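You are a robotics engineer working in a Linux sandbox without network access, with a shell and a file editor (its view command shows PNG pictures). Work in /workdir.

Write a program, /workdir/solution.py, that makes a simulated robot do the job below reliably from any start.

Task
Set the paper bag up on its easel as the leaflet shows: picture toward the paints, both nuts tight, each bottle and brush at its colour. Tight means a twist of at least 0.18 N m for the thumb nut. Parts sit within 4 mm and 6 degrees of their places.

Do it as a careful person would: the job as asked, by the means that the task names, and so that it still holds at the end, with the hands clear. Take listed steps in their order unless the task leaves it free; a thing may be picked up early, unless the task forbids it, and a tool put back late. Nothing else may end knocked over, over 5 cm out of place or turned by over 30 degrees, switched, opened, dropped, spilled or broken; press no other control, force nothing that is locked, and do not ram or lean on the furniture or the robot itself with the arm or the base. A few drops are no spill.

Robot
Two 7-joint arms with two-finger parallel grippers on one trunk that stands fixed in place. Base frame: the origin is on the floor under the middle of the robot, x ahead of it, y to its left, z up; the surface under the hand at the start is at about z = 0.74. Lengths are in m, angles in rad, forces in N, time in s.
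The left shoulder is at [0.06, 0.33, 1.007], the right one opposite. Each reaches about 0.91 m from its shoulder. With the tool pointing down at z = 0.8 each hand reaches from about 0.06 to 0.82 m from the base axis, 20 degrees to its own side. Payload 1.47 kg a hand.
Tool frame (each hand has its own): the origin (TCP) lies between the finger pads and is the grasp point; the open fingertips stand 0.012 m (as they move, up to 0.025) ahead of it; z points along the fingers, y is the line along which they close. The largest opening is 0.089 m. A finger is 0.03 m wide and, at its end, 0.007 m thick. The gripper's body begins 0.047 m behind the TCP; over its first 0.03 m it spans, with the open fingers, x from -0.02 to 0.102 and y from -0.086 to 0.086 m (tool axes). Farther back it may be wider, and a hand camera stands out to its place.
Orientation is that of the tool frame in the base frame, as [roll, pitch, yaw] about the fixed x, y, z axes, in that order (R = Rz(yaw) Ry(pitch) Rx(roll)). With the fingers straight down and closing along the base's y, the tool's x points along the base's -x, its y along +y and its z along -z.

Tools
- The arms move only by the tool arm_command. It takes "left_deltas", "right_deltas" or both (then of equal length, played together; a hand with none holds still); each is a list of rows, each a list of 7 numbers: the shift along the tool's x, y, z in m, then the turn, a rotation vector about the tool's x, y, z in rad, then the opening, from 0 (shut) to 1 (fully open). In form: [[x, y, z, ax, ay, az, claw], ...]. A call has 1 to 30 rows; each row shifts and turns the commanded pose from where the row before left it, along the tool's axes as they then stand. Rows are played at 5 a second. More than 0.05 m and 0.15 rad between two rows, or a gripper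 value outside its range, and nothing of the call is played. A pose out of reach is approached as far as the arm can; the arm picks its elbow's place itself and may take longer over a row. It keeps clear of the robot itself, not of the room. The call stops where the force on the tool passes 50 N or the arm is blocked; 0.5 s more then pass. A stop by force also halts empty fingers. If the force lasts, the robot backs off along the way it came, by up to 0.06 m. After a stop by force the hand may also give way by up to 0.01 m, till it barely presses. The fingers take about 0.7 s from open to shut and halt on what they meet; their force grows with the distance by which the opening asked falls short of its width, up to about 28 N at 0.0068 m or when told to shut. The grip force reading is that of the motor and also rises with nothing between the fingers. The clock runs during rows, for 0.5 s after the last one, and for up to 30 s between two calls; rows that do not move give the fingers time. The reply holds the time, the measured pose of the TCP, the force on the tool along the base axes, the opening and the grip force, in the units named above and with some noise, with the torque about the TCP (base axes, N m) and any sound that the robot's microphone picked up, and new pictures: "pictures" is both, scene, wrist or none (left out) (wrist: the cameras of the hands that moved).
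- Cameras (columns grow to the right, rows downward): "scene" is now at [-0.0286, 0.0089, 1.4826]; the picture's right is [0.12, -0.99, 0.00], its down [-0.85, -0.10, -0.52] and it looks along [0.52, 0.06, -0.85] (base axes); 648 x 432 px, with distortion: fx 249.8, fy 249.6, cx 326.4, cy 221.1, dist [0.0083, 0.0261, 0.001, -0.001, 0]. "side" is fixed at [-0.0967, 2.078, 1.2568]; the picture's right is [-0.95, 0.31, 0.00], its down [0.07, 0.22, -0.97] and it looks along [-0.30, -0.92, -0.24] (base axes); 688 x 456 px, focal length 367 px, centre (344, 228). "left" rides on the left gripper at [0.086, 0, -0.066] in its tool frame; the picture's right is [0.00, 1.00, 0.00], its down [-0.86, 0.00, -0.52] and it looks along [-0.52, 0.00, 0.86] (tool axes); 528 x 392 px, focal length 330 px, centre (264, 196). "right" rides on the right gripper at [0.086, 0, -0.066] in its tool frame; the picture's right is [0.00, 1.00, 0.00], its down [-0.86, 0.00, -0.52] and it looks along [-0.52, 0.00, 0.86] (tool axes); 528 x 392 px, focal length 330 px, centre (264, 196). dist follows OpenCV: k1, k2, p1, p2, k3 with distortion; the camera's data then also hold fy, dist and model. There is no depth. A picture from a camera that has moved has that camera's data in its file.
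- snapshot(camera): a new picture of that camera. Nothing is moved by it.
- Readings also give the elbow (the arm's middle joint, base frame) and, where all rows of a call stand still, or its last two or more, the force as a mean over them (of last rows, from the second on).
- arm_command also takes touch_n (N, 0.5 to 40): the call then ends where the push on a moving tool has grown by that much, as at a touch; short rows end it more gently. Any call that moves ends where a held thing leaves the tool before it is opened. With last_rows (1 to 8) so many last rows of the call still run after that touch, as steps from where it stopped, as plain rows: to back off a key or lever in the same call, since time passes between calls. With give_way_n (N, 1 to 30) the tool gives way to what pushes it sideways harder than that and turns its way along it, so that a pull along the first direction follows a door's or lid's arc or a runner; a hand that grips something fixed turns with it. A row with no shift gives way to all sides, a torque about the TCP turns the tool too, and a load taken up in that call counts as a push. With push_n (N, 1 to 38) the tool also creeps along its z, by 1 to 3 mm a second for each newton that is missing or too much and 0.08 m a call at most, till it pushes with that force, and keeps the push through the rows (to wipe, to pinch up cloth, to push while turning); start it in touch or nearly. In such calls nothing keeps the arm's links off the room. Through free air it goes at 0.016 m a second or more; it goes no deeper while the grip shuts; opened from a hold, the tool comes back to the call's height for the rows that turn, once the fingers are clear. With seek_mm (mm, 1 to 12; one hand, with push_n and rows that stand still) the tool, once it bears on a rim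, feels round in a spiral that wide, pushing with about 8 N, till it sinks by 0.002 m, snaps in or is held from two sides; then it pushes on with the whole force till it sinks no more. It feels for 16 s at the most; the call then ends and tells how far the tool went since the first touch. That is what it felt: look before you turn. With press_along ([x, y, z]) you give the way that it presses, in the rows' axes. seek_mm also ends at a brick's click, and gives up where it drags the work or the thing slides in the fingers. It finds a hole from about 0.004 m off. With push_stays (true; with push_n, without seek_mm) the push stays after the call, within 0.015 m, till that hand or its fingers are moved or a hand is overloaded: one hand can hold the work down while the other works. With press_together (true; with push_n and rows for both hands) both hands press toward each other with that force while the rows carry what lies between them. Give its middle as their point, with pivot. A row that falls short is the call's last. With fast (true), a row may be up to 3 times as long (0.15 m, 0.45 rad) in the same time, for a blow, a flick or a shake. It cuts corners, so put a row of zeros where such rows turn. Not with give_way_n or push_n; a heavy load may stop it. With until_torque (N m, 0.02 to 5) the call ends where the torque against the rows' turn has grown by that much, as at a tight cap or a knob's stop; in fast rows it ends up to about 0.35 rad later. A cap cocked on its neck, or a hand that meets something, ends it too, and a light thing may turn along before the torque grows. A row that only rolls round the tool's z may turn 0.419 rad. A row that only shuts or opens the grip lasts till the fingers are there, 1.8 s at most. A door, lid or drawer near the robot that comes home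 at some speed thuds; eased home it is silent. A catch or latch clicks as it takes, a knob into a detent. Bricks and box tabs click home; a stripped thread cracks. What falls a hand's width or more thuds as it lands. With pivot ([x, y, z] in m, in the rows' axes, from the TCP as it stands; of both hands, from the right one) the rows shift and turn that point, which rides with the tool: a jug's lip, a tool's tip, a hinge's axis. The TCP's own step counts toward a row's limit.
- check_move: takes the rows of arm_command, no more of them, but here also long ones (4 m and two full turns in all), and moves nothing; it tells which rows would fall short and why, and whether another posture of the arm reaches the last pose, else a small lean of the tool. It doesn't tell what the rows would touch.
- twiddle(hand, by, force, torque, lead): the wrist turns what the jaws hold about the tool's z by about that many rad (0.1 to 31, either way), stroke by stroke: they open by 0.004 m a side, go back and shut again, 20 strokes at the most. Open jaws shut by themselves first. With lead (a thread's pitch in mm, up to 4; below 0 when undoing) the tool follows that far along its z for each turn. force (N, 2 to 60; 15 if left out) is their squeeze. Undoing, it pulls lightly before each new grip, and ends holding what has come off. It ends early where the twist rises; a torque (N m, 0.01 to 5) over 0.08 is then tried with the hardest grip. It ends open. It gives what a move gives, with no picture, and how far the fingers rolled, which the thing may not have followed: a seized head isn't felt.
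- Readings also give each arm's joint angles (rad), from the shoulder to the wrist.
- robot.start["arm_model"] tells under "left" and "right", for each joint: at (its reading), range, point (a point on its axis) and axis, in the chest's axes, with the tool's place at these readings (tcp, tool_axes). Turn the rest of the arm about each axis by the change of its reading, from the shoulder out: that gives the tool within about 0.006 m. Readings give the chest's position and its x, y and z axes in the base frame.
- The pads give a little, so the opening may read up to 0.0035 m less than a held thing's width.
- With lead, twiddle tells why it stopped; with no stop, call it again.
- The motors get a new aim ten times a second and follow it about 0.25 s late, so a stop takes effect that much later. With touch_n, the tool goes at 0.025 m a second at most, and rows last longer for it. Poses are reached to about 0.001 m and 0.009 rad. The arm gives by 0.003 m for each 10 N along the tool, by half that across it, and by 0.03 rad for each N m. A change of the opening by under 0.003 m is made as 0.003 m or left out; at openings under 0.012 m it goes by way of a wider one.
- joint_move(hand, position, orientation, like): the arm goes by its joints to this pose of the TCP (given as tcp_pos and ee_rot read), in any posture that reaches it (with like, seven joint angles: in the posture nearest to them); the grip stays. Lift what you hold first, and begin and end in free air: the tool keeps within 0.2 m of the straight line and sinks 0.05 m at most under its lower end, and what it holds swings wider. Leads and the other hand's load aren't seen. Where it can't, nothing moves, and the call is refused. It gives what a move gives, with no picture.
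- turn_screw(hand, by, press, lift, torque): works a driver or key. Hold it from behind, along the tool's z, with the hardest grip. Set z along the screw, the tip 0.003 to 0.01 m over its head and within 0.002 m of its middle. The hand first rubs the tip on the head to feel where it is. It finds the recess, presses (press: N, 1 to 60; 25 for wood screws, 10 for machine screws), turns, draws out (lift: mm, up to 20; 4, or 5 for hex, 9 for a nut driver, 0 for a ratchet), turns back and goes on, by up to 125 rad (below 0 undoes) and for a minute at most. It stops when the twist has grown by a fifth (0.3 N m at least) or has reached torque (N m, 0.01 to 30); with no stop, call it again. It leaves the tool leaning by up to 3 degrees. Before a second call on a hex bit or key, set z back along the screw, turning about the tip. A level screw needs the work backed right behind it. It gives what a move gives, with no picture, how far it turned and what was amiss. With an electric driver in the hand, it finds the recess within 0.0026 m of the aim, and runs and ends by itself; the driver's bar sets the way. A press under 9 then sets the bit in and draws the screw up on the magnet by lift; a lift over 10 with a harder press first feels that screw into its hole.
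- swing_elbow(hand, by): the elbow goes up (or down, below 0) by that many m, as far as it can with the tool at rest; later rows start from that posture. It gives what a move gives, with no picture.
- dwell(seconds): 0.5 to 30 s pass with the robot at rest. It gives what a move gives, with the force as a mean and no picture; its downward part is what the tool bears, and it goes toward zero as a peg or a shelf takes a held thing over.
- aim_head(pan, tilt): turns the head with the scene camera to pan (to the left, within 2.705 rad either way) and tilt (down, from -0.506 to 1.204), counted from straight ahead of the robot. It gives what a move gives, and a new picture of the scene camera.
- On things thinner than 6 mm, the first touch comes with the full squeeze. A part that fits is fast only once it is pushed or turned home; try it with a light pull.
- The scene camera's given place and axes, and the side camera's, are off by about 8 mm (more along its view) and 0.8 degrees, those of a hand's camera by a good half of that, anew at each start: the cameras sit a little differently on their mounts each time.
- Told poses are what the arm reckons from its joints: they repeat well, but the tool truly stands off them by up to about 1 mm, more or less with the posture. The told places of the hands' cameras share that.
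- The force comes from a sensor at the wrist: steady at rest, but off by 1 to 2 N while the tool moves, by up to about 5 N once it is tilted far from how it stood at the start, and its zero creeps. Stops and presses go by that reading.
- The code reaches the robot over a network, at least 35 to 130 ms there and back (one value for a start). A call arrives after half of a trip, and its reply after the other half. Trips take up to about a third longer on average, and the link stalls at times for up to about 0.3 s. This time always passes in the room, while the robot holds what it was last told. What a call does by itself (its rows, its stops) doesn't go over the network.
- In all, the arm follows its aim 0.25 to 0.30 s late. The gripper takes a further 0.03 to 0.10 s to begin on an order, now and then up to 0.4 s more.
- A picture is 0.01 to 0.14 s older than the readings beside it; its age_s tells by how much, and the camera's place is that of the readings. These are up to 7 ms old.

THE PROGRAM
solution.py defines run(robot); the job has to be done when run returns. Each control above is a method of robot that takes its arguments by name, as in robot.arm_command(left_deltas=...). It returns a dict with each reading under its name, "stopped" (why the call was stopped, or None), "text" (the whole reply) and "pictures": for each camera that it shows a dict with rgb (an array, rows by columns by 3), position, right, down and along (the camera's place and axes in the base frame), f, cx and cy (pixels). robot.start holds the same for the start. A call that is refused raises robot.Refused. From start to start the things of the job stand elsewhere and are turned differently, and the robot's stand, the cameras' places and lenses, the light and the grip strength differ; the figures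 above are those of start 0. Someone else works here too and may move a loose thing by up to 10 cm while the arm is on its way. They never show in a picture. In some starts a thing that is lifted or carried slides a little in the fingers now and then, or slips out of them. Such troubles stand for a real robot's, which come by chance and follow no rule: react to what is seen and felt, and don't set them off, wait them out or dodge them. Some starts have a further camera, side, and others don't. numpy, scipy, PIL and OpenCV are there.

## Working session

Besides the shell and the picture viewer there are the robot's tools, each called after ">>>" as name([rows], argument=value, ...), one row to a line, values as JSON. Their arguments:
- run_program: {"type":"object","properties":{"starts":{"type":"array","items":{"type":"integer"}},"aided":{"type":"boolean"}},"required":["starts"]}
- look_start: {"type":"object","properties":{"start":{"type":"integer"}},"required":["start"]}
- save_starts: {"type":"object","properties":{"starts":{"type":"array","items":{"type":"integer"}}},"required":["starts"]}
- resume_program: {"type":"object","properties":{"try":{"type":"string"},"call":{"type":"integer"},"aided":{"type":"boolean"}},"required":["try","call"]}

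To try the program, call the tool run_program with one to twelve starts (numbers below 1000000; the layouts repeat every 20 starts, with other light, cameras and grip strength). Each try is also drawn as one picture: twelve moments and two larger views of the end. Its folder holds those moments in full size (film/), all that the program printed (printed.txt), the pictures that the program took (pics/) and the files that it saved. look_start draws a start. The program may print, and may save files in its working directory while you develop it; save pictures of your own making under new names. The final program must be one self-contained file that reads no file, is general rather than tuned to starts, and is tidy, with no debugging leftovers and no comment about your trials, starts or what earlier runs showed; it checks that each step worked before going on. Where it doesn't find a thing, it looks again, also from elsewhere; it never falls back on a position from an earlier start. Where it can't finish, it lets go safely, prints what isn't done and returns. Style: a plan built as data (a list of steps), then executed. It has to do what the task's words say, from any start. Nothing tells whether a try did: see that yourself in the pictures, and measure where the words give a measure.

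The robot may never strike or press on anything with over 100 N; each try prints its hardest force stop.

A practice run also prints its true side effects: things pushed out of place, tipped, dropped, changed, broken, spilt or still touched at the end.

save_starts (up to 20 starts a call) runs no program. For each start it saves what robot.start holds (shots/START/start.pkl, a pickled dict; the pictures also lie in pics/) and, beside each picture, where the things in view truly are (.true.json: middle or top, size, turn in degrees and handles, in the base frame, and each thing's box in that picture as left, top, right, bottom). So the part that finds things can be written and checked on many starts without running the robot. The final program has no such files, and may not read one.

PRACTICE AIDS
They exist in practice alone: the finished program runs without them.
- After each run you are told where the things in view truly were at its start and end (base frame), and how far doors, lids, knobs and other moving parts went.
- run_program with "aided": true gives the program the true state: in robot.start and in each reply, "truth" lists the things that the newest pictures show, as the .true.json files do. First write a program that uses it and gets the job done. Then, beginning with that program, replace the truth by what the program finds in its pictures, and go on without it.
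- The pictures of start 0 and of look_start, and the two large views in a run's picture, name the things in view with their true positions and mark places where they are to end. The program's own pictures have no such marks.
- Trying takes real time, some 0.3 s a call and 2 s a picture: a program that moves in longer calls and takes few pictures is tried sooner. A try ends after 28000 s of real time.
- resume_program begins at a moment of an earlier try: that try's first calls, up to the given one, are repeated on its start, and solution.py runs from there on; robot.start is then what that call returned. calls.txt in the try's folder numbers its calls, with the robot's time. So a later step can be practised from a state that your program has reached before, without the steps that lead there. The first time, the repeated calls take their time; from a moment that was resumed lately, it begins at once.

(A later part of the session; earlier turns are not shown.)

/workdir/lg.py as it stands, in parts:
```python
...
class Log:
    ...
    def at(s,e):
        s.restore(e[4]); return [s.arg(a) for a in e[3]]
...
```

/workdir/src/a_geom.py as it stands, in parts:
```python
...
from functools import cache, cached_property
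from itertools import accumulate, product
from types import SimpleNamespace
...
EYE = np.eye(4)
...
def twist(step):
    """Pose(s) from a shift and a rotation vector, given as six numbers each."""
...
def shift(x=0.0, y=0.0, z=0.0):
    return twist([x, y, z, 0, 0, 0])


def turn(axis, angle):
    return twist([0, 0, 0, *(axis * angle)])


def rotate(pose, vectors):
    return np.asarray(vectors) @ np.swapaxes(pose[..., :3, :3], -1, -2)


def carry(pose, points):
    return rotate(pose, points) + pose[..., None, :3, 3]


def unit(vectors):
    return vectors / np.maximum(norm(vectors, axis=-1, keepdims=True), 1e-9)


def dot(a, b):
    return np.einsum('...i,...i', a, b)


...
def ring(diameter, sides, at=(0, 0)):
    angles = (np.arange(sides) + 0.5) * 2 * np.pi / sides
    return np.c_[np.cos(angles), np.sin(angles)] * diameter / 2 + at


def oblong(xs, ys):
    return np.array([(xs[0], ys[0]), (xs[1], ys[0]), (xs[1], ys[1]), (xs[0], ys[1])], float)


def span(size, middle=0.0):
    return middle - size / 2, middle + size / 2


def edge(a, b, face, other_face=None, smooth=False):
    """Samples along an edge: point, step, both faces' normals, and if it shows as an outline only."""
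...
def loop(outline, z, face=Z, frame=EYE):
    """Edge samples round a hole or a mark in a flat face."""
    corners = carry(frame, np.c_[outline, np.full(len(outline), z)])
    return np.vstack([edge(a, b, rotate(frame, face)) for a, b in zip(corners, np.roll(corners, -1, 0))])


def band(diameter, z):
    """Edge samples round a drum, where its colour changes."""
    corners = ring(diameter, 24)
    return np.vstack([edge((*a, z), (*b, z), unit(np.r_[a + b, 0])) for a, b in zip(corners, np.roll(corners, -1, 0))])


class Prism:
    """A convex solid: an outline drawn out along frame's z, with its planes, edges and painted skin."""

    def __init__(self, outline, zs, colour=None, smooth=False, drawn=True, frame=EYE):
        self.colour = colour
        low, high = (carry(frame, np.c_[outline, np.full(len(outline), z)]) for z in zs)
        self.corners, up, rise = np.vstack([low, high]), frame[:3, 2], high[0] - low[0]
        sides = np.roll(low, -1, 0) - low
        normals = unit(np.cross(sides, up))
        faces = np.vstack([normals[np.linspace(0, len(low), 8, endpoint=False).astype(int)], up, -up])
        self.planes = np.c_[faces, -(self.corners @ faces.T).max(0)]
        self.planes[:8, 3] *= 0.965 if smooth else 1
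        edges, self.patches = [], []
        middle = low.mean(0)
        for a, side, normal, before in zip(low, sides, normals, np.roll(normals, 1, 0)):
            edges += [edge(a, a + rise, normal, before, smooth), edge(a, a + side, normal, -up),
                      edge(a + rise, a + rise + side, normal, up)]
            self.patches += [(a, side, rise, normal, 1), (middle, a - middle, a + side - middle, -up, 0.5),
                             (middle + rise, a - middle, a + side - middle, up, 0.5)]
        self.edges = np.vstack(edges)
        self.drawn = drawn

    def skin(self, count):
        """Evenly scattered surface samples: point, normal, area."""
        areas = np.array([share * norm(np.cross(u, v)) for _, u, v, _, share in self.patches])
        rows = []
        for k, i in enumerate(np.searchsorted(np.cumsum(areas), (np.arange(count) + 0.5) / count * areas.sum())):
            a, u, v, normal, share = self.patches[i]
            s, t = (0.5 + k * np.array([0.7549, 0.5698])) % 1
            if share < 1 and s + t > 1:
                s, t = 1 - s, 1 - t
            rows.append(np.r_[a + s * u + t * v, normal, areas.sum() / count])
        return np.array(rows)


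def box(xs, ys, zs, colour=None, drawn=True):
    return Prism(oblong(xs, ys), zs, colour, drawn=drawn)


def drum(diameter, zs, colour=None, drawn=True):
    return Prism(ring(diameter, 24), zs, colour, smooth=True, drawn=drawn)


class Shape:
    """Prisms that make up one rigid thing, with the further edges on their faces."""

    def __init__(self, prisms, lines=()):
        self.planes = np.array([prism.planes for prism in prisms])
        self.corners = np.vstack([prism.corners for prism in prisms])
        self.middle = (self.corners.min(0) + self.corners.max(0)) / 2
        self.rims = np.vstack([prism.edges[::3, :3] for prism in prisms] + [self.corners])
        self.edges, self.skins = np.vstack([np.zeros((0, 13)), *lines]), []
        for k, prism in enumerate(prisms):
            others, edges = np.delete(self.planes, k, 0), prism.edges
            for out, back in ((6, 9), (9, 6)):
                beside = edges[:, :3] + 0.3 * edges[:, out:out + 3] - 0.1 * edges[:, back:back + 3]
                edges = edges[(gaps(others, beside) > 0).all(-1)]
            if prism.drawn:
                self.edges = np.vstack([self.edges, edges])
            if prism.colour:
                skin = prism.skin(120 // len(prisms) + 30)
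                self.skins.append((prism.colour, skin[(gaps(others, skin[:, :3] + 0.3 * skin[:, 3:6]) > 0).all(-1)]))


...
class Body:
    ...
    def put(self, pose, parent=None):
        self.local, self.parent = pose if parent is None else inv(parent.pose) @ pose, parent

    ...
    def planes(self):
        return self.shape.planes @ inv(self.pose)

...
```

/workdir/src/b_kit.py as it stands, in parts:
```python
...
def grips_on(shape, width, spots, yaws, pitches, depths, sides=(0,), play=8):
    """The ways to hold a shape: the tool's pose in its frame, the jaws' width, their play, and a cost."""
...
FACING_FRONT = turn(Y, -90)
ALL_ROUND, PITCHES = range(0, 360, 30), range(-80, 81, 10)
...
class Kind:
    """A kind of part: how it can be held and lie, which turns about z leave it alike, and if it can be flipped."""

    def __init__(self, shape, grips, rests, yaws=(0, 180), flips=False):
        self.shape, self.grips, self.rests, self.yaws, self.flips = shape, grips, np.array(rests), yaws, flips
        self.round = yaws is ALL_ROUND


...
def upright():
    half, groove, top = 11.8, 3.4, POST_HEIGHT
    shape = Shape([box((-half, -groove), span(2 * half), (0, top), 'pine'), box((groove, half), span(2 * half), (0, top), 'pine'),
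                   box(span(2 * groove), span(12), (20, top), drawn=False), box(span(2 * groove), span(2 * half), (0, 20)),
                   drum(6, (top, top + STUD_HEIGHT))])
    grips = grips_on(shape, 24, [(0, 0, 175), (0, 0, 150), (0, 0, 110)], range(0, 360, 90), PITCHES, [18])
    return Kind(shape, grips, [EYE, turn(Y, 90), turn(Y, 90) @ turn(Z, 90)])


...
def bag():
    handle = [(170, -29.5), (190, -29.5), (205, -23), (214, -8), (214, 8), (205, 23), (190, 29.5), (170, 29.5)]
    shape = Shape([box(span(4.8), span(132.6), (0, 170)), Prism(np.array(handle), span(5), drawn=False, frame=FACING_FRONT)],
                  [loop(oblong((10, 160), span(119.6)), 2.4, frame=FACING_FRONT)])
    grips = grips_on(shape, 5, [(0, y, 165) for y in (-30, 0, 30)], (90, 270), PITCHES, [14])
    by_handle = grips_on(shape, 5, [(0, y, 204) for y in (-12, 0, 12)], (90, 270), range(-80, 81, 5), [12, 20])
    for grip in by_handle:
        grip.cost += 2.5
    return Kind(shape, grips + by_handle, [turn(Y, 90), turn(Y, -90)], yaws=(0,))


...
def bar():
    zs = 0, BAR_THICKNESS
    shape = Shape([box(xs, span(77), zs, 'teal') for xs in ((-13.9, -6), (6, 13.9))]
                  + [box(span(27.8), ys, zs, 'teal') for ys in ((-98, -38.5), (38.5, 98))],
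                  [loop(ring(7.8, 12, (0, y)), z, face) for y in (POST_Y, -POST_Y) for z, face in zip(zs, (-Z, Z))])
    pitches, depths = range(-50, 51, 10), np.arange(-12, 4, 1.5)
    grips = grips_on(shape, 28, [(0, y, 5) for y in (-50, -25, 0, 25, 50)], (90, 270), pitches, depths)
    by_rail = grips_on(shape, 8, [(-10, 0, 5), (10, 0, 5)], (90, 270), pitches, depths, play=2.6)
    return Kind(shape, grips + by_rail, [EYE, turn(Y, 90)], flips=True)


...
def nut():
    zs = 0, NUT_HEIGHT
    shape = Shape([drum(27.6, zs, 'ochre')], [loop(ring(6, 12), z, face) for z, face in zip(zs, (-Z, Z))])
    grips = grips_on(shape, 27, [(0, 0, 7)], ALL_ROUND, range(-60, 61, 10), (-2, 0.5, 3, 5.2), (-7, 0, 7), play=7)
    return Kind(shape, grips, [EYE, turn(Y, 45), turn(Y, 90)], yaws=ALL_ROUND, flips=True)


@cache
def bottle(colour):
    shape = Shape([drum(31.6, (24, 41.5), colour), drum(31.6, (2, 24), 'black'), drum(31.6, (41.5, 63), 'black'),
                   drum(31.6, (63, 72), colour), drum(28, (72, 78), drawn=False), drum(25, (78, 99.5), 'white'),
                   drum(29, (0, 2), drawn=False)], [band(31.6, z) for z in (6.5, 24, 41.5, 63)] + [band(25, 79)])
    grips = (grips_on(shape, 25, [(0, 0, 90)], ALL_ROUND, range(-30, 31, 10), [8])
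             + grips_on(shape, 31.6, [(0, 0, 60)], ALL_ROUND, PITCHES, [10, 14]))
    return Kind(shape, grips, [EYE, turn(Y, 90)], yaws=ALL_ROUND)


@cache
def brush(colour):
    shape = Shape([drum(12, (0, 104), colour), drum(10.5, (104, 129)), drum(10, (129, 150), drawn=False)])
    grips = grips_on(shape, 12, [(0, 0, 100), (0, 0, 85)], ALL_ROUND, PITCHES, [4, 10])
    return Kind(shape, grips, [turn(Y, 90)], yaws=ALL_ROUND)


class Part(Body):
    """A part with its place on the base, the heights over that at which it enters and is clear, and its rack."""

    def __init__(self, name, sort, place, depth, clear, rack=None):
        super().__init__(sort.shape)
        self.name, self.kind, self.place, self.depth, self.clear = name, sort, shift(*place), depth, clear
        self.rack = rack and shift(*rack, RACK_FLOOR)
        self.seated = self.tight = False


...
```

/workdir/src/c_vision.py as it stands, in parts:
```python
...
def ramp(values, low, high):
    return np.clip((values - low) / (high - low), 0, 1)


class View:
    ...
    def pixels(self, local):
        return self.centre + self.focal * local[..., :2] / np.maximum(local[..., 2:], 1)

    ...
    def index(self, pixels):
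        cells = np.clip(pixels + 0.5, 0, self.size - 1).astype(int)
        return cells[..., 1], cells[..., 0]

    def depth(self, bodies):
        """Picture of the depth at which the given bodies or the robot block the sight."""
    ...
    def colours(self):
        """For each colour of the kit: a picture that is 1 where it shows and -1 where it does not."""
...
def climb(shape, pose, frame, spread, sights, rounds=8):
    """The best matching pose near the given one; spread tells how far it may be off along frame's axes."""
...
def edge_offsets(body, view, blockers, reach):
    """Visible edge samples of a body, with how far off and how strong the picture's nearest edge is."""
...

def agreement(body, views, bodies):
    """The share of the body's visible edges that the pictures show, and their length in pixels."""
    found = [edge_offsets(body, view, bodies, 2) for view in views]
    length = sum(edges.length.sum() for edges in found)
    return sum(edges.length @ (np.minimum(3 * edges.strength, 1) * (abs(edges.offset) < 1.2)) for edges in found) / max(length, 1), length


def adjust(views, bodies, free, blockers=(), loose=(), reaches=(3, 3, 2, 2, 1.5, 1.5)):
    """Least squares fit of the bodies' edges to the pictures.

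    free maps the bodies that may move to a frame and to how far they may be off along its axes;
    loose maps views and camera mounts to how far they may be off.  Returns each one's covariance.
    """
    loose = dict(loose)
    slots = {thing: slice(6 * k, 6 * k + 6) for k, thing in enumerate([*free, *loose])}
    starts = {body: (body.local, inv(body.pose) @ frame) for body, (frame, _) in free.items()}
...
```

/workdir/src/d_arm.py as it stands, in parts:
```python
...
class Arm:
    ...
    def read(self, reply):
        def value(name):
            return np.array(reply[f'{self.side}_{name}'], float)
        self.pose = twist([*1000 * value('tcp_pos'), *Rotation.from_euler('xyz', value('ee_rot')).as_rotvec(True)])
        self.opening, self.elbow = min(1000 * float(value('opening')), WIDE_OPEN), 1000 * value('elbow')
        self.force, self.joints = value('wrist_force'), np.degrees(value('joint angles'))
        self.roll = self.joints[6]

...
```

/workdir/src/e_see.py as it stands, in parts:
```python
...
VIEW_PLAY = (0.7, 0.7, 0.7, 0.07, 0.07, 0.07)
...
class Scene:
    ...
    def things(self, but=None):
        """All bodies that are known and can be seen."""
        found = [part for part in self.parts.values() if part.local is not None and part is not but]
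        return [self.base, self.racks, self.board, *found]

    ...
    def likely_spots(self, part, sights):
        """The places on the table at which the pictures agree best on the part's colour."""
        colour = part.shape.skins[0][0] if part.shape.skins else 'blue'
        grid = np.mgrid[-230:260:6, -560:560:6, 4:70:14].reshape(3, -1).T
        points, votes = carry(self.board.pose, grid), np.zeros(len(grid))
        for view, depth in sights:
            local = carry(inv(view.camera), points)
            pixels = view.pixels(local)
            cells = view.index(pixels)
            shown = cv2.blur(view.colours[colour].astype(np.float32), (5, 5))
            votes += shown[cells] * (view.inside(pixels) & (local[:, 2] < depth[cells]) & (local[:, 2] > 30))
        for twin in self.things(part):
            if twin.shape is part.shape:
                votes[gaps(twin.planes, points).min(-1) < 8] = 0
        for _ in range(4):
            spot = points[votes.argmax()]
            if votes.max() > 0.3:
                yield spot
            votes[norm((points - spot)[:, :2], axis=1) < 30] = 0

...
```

```bash
cd /workdir && cp -r src dev/src_012 && python - <<'E'
import re
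def sub(f,a,b,n=1):
    s=open(f).read(); assert s.count(a)>=1,(f,a); open(f,'w').write(s.replace(a,b) if n==0 else s.replace(a,b,n))
A,B,C,D='src/a_geom.py','src/b_kit.py','src/c_vision.py','src/d_arm.py'
s=open(A).read()
i,j=s.index('class Prism:'),s.index('    def skin(')
s=s[:i]+'''class Prism:
    """A convex solid: an outline drawn out along frame's z, with its planes, edges and painted skin."""

    def __init__(self, outline, zs, colour=None, drawn=True, smooth=False, rims=True, taper=1, frame=EYE):
        self.colour, self.drawn = colour, drawn
        low, high = (carry(frame, np.c_[outline * scale, np.full(len(outline), z)]) for z, scale in zip(zs, (1, taper)))
        self.corners, up = np.vstack([low, high]), frame[:3, 2]
        sides = np.roll(low, -1, 0) - low
        normals = unit(np.cross(sides, up))
        faces = np.vstack([normals[np.linspace(0, len(low), 8, endpoint=False).astype(int)], up, -up])
        self.planes = np.c_[faces, -(self.corners @ faces.T).max(0)]
        self.planes[:8, 3] *= 0.965 if smooth else 1
        edges, self.patches = [], []
        for a, b, side, normal, before in zip(low, high, sides, normals, np.roll(normals, 1, 0)):
            edges.append(edge(a, b, normal, before, smooth))
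            self.patches.append((a, side, b - a, normal, 1))
            for corner, step, middle, out in ((a, side, low.mean(0), -up), (b, side * taper, high.mean(0), up)):
                edges += [edge(corner, corner + step, normal, out)] * rims
                self.patches.append((middle, corner - middle, corner + step - middle, out, 0.5))
        self.edges = np.vstack(edges)

'''+s[j:]
open(A,'w').write(s)
sub(A,'''def drum(diameter, zs, colour=None, drawn=True):
    return Prism(ring(diameter, 24), zs, colour, smooth=True, drawn=drawn)''','''def drum(diameter, zs, colour=None, **looks):
    return Prism(ring(diameter, 24), zs, colour, smooth=True, **looks)''')
sub(A,'''    """Prisms that make up one rigid thing, with the further edges on their faces."""

    def __init__(self, prisms, lines=()):''','''    """Prisms that make up one rigid thing, with the further edges and the paint on their faces."""

    def __init__(self, prisms, lines=(), paint=()):''')
sub(A,"        self.edges, self.skins = np.vstack([np.zeros((0, 13)), *lines]), []","        self.edges = np.vstack([np.zeros((0, 13)), *lines])\n        self.skins = [(coat.colour, coat.skin(40)) for coat in paint]")
s=open(B).read()
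i,j=s.index('@cache\ndef bottle'),s.index('class Part(')
s=s[:i]+'''@cache
def bottle(colour):
    size, stripes = 31.7, (1.5, 5.3, 24.3, 40.6, 63.8, 68)
    shape = Shape([drum(25.2, (77.2, 99.8), 'white'), drum(size, (68, 77.2), colour, rims=False, taper=0.86),
                   drum(29, (0, 1.5), drawn=False)]
                  + [drum(size, zs, paint, rims=False) for zs, paint in zip(pairwise(stripes), cycle((colour, 'black')))],
                  [band(size, z) for z in stripes[:-1]] + [band(25.2, 77.6)])
    grips = (grips_on(shape, 25, [(0, 0, 90)], ALL_ROUND, range(-30, 31, 10), [8])
             + grips_on(shape, size, [(0, 0, 60)], ALL_ROUND, PITCHES, [10, 14]))
    return Kind(shape, grips, colour, [EYE, turn(Y, 90)], yaws=ALL_ROUND)


@cache
def brush(colour):
    shape = Shape([drum(11.4, (0, 85), colour), drum(11.4, (85, 103.5), colour, rims=False, taper=0.91),
                   drum(10.3, (103.5, 129.5), rims=False, taper=0.91), drum(10, (129.5, 150), drawn=False)],
                  [band(10.4, 103.5), band(9.4, 129.3)])
    grips = grips_on(shape, 11.4, [(0, 0, 100), (0, 0, 85)], ALL_ROUND, PITCHES, [4, 10])
    return Kind(shape, grips, colour, [turn(Y, 90)], yaws=ALL_ROUND)


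'''+s[j:]
open(B,'w').write(s)
sub(A,'from itertools import accumulate, product','from itertools import accumulate, cycle, pairwise, product')
sub(B,'''    """A kind of part: how it can be held and lie, which turns about z leave it alike, and if it can be flipped."""

    def __init__(self, shape, grips, rests, yaws=(0, 180), flips=False):
        self.shape, self.grips, self.rests, self.yaws, self.flips = shape, grips, np.array(rests), yaws, flips
        self.round = yaws is ALL_ROUND''','''    """A kind of part: how it can be held and lie, which turns about z leave it alike, and if it can be flipped."""

    def __init__(self, shape, grips, colour, rests, yaws=(0, 180), flips=False):
        self.shape, self.grips, self.colour, self.rests = shape, grips, colour, np.array(rests)
        self.yaws, self.flips, self.round = yaws, flips, yaws is ALL_ROUND''')
sub(B,"Kind(shape, grips, [EYE, turn(Y, 90), turn(Y, 90) @","Kind(shape, grips, 'pine', [EYE, turn(Y, 90), turn(Y, 90) @")
sub(B,"Kind(shape, grips + by_handle, [","Kind(shape, grips + by_handle, 'blue', [")
sub(B,"Kind(shape, grips + by_rail, [","Kind(shape, grips + by_rail, 'teal', [")
sub(B,"Kind(shape, grips, [EYE, turn(Y, 45)","Kind(shape, grips, 'ochre', [EYE, turn(Y, 45)")
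sub(B,'''                  [loop(oblong((10, 160), span(119.6)), 2.4, frame=FACING_FRONT)])''','''                  [loop(oblong((10, 160), span(119.6)), 2.4, frame=FACING_FRONT)],
                  [box((-2.4, -2.3), ys, zs, colour) for colour, ys, zs in
                   [('pine', span(132), (0, 10)), ('blue', span(119), (10, 20)), ('pine', span(132), (160, 170))]
                   + [(colour, span(6.4, side * y), (10, 160)) for side in (1, -1) for colour, y in (('pine', 63), ('blue', 56.6))]])''')
sub('src/e_see.py',"        colour = part.shape.skins[0][0] if part.shape.skins else 'blue'\n","")
sub('src/e_see.py',"view.colours[colour].astype","view.colours[part.kind.colour].astype")
s=open(C).read()
i,j=s.index('def agreement('),s.index('def adjust(')
s=s[:i]+'''def agreement(body, views, bodies, rival=None):
    """The share of the body's visible edges that the pictures show, and their length in pixels.

    With a rival pose, only those edges count that tell the two poses apart.
    """
    shown, length = 0, 0
    for view in views:
        edges = edge_offsets(body, view, bodies, 2)
        if rival is not None:
            moved = view.pixels(carry(inv(view.camera) @ rival @ inv(body.pose) @ view.camera, edges.local))
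            edges.length = edges.length * ramp(abs(dot(moved - view.pixels(edges.local), edges.normal)), 1, 2.5)
        shown += edges.length @ (np.minimum(3 * edges.strength, 1) * np.exp(-(edges.offset / 1.1) ** 2))
        length += edges.length.sum()
    return shown / max(length, 1), length


'''+s[j:]
open(C,'w').write(s)
E
python -c "import sys; print(sys.version)"
cat > t15.py <<'E'
"""benchmark: local fit from the as-picked hold, versus wide alternatives, with made-up slips"""
from lg import *
def fit(j,part,views,frame,spread,reaches=(3,3,2,2,1.5,1.5)):
    frames=[e for e in j.parts.values() if e.parent is j.base and e is not part and e.kind in (upright(),bar())]
    free={j.base:(j.base.pose,(0.7,0.7,0.1,0.01,0.01,0.2)),part:(frame,spread),**{e:(e.pose,(0.25,0.25,0.1,0.2,0.2,0.3)) for e in frames}}
    return adjust(views,[j.base,part,*frames],free,j.things(),dict.fromkeys(views,VIEW_PLAY),reaches)[part]
rng=np.random.default_rng(1)
for r in sys.argv[1:]:
    L=Log(r); print('==',r); last=None
    for e in L.vis:
        if e[2]!='gauge': last=None; continue
        part,views,frame,spread=L.at(e); j=L.job
        if not isinstance(part.parent,Arm): last=None; continue
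        if last is None or last[0]!=part.name: last=(part.name,part.local.copy(),j.base.local.copy()); cnt=0
        cnt+=1
        if cnt>3: continue
        arm=part.parent; out=f'{part.name[:9]:9s} {str([v.n for v in views]):9s}'
        down=rotate(inv(arm.pose),-Z); frame=arm.pose@shift(z=10)@turn(Y,np.degrees(np.arctan2(down[0],down[2])))
        for slip in (np.zeros(6),[rng.normal(0,1),0,rng.uniform(4,20),0,rng.normal(0,2.5),0]):
            L.at(e); part.local=last[1].copy(); j.base.local=last[2]; p0=part.pose
            part.put(frame@inv(twist(slip))@inv(frame)@p0,arm)
            for v in views: v.local=EYE
            fit(j,part,views,frame,(1,0.7,1,0.3,0.6,0.3)); near=part.pose; s0=agreement(part,views,j.things())[0]
            around=[(v,v.depth(j.things(part))) for v in views]
            pose,_=climb(part.shape,frame@shift(z=7)@inv(frame)@near,frame,(2.5,0.4,9,0.2,3.5,0.2),around,12); part.put(pose,part.parent)
            fit(j,part,views,frame,(1,0.7,1,0.3,0.6,0.3)); alt=part.pose
            s2,l2=agreement(part,views,j.things(),near); part.put(near,arm); s1,l1=agreement(part,views,j.things(),alt)
            out+=f" | slip {slip[2]:4.1f} {slip[4]:4.1f} all {s0:.2f} near {s1:.2f} alt {s2:.2f} len {l2:4.0f} foot {str(rotate(inv(frame),alt[:3,3]-p0[:3,3])[[0,2]].round(0)):11s}"
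        print(out)
E
(python t15.py 012_start12 012_start0 012_start3 > v/o1.txt 2>&1 &  python t15.py 012_start7 012_start18 > v/o2.txt 2>&1; wait); cat v/o1.txt v/o2.txt | cut -c1-170
```

```text
3.13.15 (main, Aug  5 2026, 12:25:43) [GCC 15.3.0]
== 012_start12
right upr [17]      | slip  0.0  0.0 all 0.77 near 0.91 alt 0.58 len   75 foot [5. 1.]     | slip 19.2  0.8 all 0.70 near 0.49 alt 0.73 len  284 foot [5. 1.]    
right upr [18]      | slip  0.0  0.0 all 0.83 near 0.80 alt 0.42 len   99 foot [5. 1.]     | slip  9.0  1.1 all 0.74 near 0.34 alt 0.70 len  231 foot [-0. -0.]  
right upr [20, 21]  | slip  0.0  0.0 all 0.79 near 0.00 alt 0.00 len    0 foot [-0.  0.]   | slip 10.5  0.9 all 0.73 near 0.32 alt 0.65 len  266 foot [-0.  0.]  
left upri [25]      | slip  0.0  0.0 all 0.82 near 0.87 alt 0.78 len   53 foot [3. 0.]     | slip 16.1  1.4 all 0.72 near 0.41 alt 0.73 len  241 foot [3. 1.]    
left upri [26]      | slip  0.0  0.0 all 0.82 near 0.00 alt 0.00 len    0 foot [-0. -1.]   | slip 16.6 -1.2 all 0.65 near 0.37 alt 0.74 len  216 foot [-0. -1.]  
left upri [27]      | slip  0.0  0.0 all 0.81 near 0.88 alt 0.37 len  227 foot [10.  0.]   | slip  6.1 -0.7 all 0.74 near 0.67 alt 0.58 len  247 foot [5. 1.]    
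red bottl [37]      | slip  0.0  0.0 all 0.65 near 0.68 alt 0.25 len   48 foot [-1.  3.]   | slip  8.2  0.0 all 0.33 near 0.25 alt 0.66 len  497 foot [-1.  2.]  
red bottl [38]      | slip  0.0  0.0 all 0.67 near 0.54 alt 0.45 len  178 foot [-2.  6.]   | slip 11.8  2.5 all 0.49 near 0.42 alt 0.67 len  547 foot [-2.  6.]  
green bot [41]      | slip  0.0  0.0 all 0.65 near 0.61 alt 0.23 len   84 foot [-1.  3.]   | slip 15.6 -0.4 all 0.30 near 0.28 alt 0.67 len  630 foot [-1.  3.]  
green bot [42]      | slip  0.0  0.0 all 0.65 near 0.49 alt 0.40 len  142 foot [-2.  5.]   | slip  6.6  0.5 all 0.45 near 0.29 alt 0.59 len  509 foot [-2.  6.]  
black bru [51]      | slip  0.0  0.0 all 0.71 near 0.65 alt 0.55 len   17 foot [0. 5.]     | slip 14.0 -0.9 all 0.65 near 0.39 alt 0.71 len  195 foot [0. 6.]    
black bru [53, 54]  | slip  0.0  0.0 all 0.78 near 0.40 alt 0.49 len   45 foot [1. 0.]     | slip 18.7  1.7 all 0.48 near 0.23 alt 0.76 len  419 foot [1. 0.]    
black bru [55, 56]  | slip  0.0  0.0 all 0.56 near 0.29 alt 0.84 len  301 foot [2. 0.]     | slip 11.3  0.4 all 0.58 near 0.33 alt 0.77 len  382 foot [2. 0.]    
blue brus [60]      | slip  0.0  0.0 all 0.70 near 0.02 alt 0.13 len    0 foot [-1.  4.]   | slip 17.6 -1.7 all 0.67 near 0.52 alt 0.77 len  206 foot [-1.  4.]  
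blue brus [61]      | slip  0.0  0.0 all 0.70 near 0.71 alt 0.91 len   20 foot [0. 4.]     | slip 17.4 -0.2 all 0.70 near 0.59 alt 0.68 len  201 foot [0. 4.]    
== 012_start0
right upr [17]      | slip  0.0  0.0 all 0.75 near 0.84 alt 0.45 len  130 foot [ 5. -1.]   | slip 16.0 -1.3 all 0.68 near 0.20 alt 0.47 len  131 foot [ 6. -2.]  
right upr [18]      | slip  0.0  0.0 all 0.80 near 0.87 alt 0.52 len  113 foot [10.  2.]   | slip 14.9  0.8 all 0.76 near 0.72 alt 0.59 len  236 foot [9. 2.]    
right upr [19]      | slip  0.0  0.0 all 0.79 near 0.84 alt 0.44 len  236 foot [14.  2.]   | slip 16.8 -1.3 all 0.69 near 0.55 alt 0.58 len  225 foot [14.  3.]  
red bottl [30]      | slip  0.0  0.0 all 0.83 near 0.79 alt 0.30 len   70 foot [-2.  3.]   | slip 17.7  2.3 all 0.46 near 0.34 alt 0.87 len  553 foot [-1.  1.]  
red bottl [31]      | slip  0.0  0.0 all 0.83 near 0.00 alt 0.00 len    0 foot [-1.  1.]   | slip 11.6 -0.8 all 0.43 near 0.35 alt 0.85 len  507 foot [-1.  1.]  
green bot [34]      | slip  0.0  0.0 all 0.79 near 0.76 alt 0.16 len   48 foot [-2.  3.]   | slip 14.3 -2.5 all 0.48 near 0.45 alt 0.78 len  542 foot [-2.  2.]  
green bot [35]      | slip  0.0  0.0 all 0.75 near 0.83 alt 0.22 len    6 foot [-2.  2.]   | slip  8.5 -1.2 all 0.44 near 0.31 alt 0.76 len  437 foot [-2.  4.]  
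black bru [38]      | slip  0.0  0.0 all 0.77 near 0.45 alt 0.83 len   25 foot [1. 1.]     | slip 16.9 -4.1 all 0.76 near 0.57 alt 0.75 len  199 foot [0. 3.]    
black bru [39]      | slip  0.0  0.0 all 0.77 near 0.97 alt 0.97 len   16 foot [2. 2.]     | slip 11.7 -0.7 all 0.72 near 0.47 alt 0.73 len  185 foot [1. 3.]    
blue brus [42]      | slip  0.0  0.0 all 0.73 near 0.48 alt 0.54 len   46 foot [3. 3.]     | slip 13.4  0.6 all 0.66 near 0.43 alt 0.65 len  108 foot [5. 0.]    
blue brus [44, 45]  | slip  0.0  0.0 all 0.76 near 0.14 alt 0.10 len    2 foot [ 2. -1.]   | slip 18.7 -3.7 all 0.54 near 0.37 alt 0.76 len  268 foot [ 2. -1.]  
blue brus [46, 47]  | slip  0.0  0.0 all 0.75 near 0.00 alt 0.00 len    0 foot [ 2. -1.]   | slip 14.6  1.9 all 0.69 near 0.40 alt 0.66 len  154 foot [ 1. -2.]  
== 012_start3
right upr [17]      | slip  0.0  0.0 all 0.85 near 0.82 alt 0.57 len   88 foot [5. 1.]     | slip  7.4 -3.0 all 0.73 near 0.64 alt 0.67 len  188 foot [5. 1.]    
right upr [18]      | slip  0.0  0.0 all 0.83 near 0.86 alt 0.46 len   81 foot [3. 1.]     | slip 17.2 -1.6 all 0.80 near 0.72 alt 0.74 len  245 foot [11.  1.]  
right upr [20, 21]  | slip  0.0  0.0 all 0.81 near 0.00 alt 0.00 len    0 foot [-0. -0.]   | slip  9.1  1.2 all 0.66 near 0.31 alt 0.67 len  573 foot [-0. -0.]  
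left upri [29]      | slip  0.0  0.0 all 0.84 near 0.90 alt 0.87 len   38 foot [5. 0.]     | slip 10.3 -0.2 all 0.78 near 0.51 alt 0.79 len  238 foot [5. 0.]    
left upri [30]      | slip  0.0  0.0 all 0.85 near 0.00 alt 0.00 len    0 foot [1. 0.]     | slip 10.7 -5.6 all 0.69 near 0.58 alt 0.83 len  360 foot [1. 0.]    
left upri [31]      | slip  0.0  0.0 all 0.85 near 0.95 alt 0.27 len   23 foot [2. 0.]     | slip 10.1 -3.6 all 0.69 near 0.43 alt 0.59 len  224 foot [7. 1.]    
red bottl [38]      | slip  0.0  0.0 all 0.82 near 0.63 alt 0.36 len   60 foot [-2.  4.]   | slip 10.9  2.2 all 0.53 near 0.45 alt 0.82 len  545 foot [-0.  1.]  
red bottl [39]      | slip  0.0  0.0 all 0.82 near 0.63 alt 0.51 len   75 foot [-2.  5.]   | slip 17.0  3.0 all 0.49 near 0.44 alt 0.84 len  540 foot [-1.  2.]  
green bot [42]      | slip  0.0  0.0 all 0.81 near 0.74 alt 0.17 len   18 foot [-1.  2.]   | slip  7.1 -3.8 all 0.48 near 0.39 alt 0.80 len  487 foot [-1. -0.]  
green bot [43]      | slip  0.0  0.0 all 0.77 near 0.00 alt 0.00 len    0 foot [-1.  0.]   | slip  8.1 -1.7 all 0.51 near 0.42 alt 0.76 len  471 foot [-1.  3.]  
black bru [46]      | slip  0.0  0.0 all 0.83 near 0.83 alt 0.70 len   47 foot [2. 5.]     | slip 16.2  2.1 all 0.60 near 0.50 alt 0.72 len  169 foot [2. 4.]    
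black bru [47]      | slip  0.0  0.0 all 0.83 near 0.66 alt 0.46 len  111 foot [  1. -11.] | slip 10.0 -1.8 all 0.78 near 0.56 alt 0.63 len  102 foot [ 3. -3.]  
black bru [48]      | slip  0.0  0.0 all 0.83 near 0.63 alt 0.86 len   30 foot [-0.  3.]   | slip 11.3  1.7 all 0.70 near 0.52 alt 0.74 len  137 foot [-0.  3.]  
blue brus [60]      | slip  0.0  0.0 all 0.77 near 0.36 alt 0.87 len   12 foot [-0.  2.]   | slip 15.6 -6.2 all 0.70 near 0.59 alt 0.73 len  162 foot [5. 4.]    
blue brus [61]      | slip  0.0  0.0 all 0.82 near 0.64 alt 0.42 len   79 foot [-2.  4.]   | slip  9.9 -2.5 all 0.75 near 0.47 alt 0.53 len   99 foot [ 1. -1.]  
blue brus [62]      | slip  0.0  0.0 all 0.81 near 0.44 alt 0.86 len   28 foot [0. 1.]     | slip  8.5 -2.1 all 0.76 near 0.43 alt 0.58 len   96 foot [0. 1.]    
== 012_start7
right upr [17]      | slip  0.0  0.0 all 0.75 near 0.90 alt 0.77 len   60 foot [ 1. 14.]   | slip 19.2  0.8 all 0.71 near 0.22 alt 0.61 len   86 foot [1. 7.]    
right upr [19, 20]  | slip  0.0  0.0 all 0.74 near 0.92 alt 0.43 len  116 foot [-1. 13.]   | slip  9.0  1.1 all 0.69 near 0.15 alt 0.54 len  245 foot [-1. 13.]  
right upr [21, 22]  | slip  0.0  0.0 all 0.73 near 0.77 alt 0.45 len   70 foot [-1. 24.]   | slip 10.5  0.9 all 0.69 near 0.19 alt 0.50 len   70 foot [-1. 20.]  
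left upri [28]      | slip  0.0  0.0 all 0.73 near 0.00 alt 0.00 len    0 foot [1. 0.]     | slip 16.1  1.4 all 0.60 near 0.42 alt 0.67 len  293 foot [3. 0.]    
left upri [29]      | slip  0.0  0.0 all 0.71 near 0.93 alt 0.97 len   28 foot [ 2. -0.]   | slip 16.6 -1.2 all 0.52 near 0.35 alt 0.64 len  284 foot [ 2. -0.]  
bag       [32]      | slip  0.0  0.0 all 0.59 near 0.54 alt 0.91 len   44 foot [-9. 24.]   | slip  6.1 -0.7 all 0.24 near 0.49 alt 0.51 len  467 foot [-34. -21.]
bag       [34, 35]  | slip  0.0  0.0 all 0.92 near 0.00 alt 0.00 len    0 foot [-0. -1.]   | slip  8.2  0.0 all 0.46 near 0.12 alt 0.88 len  419 foot [-0. -1.]  
bag       [36, 37]  | slip  0.0  0.0 all 0.93 near 0.00 alt 0.00 len    0 foot [-0. -1.]   | slip 11.8  2.5 all 0.45 near 0.40 alt 0.94 len  727 foot [-0. -1.]  
red bottl [46]      | slip  0.0  0.0 all 0.49 near 0.35 alt 0.80 len  420 foot [-4. 16.]   | slip 15.6 -0.4 all 0.53 near 0.44 alt 0.79 len  527 foot [-4. 16.]  
red bottl [47]      | slip  0.0  0.0 all 0.46 near 0.38 alt 0.78 len  438 foot [-3. 17.]   | slip  6.6  0.5 all 0.50 near 0.49 alt 0.79 len  478 foot [-3. 16.]  
red bottl [48]      | slip  0.0  0.0 all 0.48 near 0.37 alt 0.77 len  440 foot [-3. 17.]   | slip 14.0 -0.9 all 0.43 near 0.40 alt 0.79 len  542 foot [-3. 16.]  
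green bot [52]      | slip  0.0  0.0 all 0.83 near 0.00 alt 0.00 len    0 foot [-2. -0.]   | slip 18.7  1.7 all 0.49 near 0.44 alt 0.81 len  551 foot [-2. -0.]  
green bot [53]      | slip  0.0  0.0 all 0.76 near 0.62 alt 0.88 len  130 foot [-2. -0.]   | slip 11.3  0.4 all 0.55 near 0.42 alt 0.83 len  510 foot [-2. -0.]  
black bru [56]      | slip  0.0  0.0 all 0.54 near 0.38 alt 0.53 len  271 foot [-27. -19.] | slip 17.6 -1.7 all 0.51 near 0.38 alt 0.50 len  288 foot [-36. -24.]
black bru [58, 59]  | slip  0.0  0.0 all 0.59 near 0.49 alt 0.51 len  179 foot [  1. -20.] | slip 17.4 -0.2 all 0.53 near 0.41 alt 0.57 len  212 foot [  0. -22.]
black bru [60, 61]  | slip  0.0  0.0 all 0.74 near 0.45 alt 0.38 len  171 foot [ 1. -8.]   | slip 16.0 -1.3 all 0.56 near 0.46 alt 0.47 len  228 foot [ 2. -8.]  
== 012_start18
right upr [17]      | slip  0.0  0.0 all 0.79 near 0.92 alt 0.65 len   53 foot [5. 1.]     | slip 14.9  0.8 all 0.74 near 0.59 alt 0.74 len  211 foot [5. 2.]    
right upr [18]      | slip  0.0  0.0 all 0.79 near 0.88 alt 0.39 len  209 foot [11.  2.]   | slip 16.8 -1.3 all 0.67 near 0.87 alt 0.68 len  167 foot [6. 2.]    
right upr [19]      | slip  0.0  0.0 all 0.83 near 0.84 alt 0.67 len   65 foot [6. 2.]     | slip 17.7  2.3 all 0.77 near 0.56 alt 0.66 len  250 foot [6. 2.]    
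left upri [23]      | slip  0.0  0.0 all 0.82 near 0.83 alt 0.60 len   67 foot [5. 2.]     | slip 11.6 -0.8 all 0.74 near 0.93 alt 0.86 len  158 foot [5. 2.]    
left upri [24]      | slip  0.0  0.0 all 0.84 near 0.00 alt 0.00 len    0 foot [1. 1.]     | slip 14.3 -2.5 all 0.72 near 0.00 alt 0.39 len   72 foot [ 3. -6.]  
bag       [27]      | slip  0.0  0.0 all 0.79 near 0.45 alt 0.39 len  190 foot [36. 22.]   | slip  8.5 -1.2 all 0.80 near 0.42 alt 0.28 len  173 foot [50. -1.]  
bag       [29, 30]  | slip  0.0  0.0 all 0.94 near 0.18 alt 0.79 len    5 foot [1. 0.]     | slip 16.9 -4.1 all 0.37 near 0.32 alt 0.97 len  884 foot [1. 0.]    
red bottl [32]      | slip  0.0  0.0 all 0.74 near 0.42 alt 0.05 len    1 foot [1. 2.]     | slip 11.7 -0.7 all 0.30 near 0.26 alt 0.74 len  501 foot [2. 2.]    
red bottl [33]      | slip  0.0  0.0 all 0.75 near 0.14 alt 0.02 len    0 foot [2. 2.]     | slip 13.4  0.6 all 0.40 near 0.38 alt 0.36 len  411 foot [ 1. -4.]  
green bot [36]      | slip  0.0  0.0 all 0.82 near 0.44 alt 0.84 len   31 foot [-2.  3.]   | slip 18.7 -3.7 all 0.52 near 0.35 alt 0.80 len  421 foot [-1.  3.]  
green bot [37]      | slip  0.0  0.0 all 0.79 near 0.41 alt 0.83 len   52 foot [-2.  3.]   | slip 14.6  1.9 all 0.51 near 0.41 alt 0.82 len  490 foot [-2.  3.]  
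black bru [40]      | slip  0.0  0.0 all 0.74 near 0.58 alt 0.58 len   78 foot [4. 4.]     | slip  7.4 -3.0 all 0.70 near 0.40 alt 0.45 len   52 foot [ 4. -6.]  
black bru [41]      | slip  0.0  0.0 all 0.72 near 0.53 alt 0.36 len   48 foot [ 3. -5.]   | slip 17.2 -1.6 all 0.68 near 0.53 alt 0.61 len  170 foot [ 3. -6.]  
black bru [42]      | slip  0.0  0.0 all 0.77 near 0.57 alt 0.32 len   78 foot [  2. -10.] | slip  9.1  1.2 all 0.72 near 0.20 alt 0.26 len   70 foot [  2. -10.]
blue brus [50]      | slip  0.0  0.0 all 0.81 near 0.82 alt 0.49 len  105 foot [8. 3.]     | slip 10.3 -0.2 all 0.63 near 0.36 alt 0.56 len  133 foot [8. 3.]    
blue brus [51]      | slip  0.0  0.0 all 0.81 near 0.72 alt 0.24 len   66 foot [-1.  2.]   | slip 10.7 -5.6 all 0.64 near 0.43 alt 0.56 len  109 foot [8. 2.]    
blue brus [52]      | slip  0.0  0.0 all 0.82 near 0.70 alt 0.33 len   66 foot [-1.  2.]   | slip 10.1 -3.6 all 0.66 near 0.48 alt 0.48 len  135 foot [8. 3.]    
```

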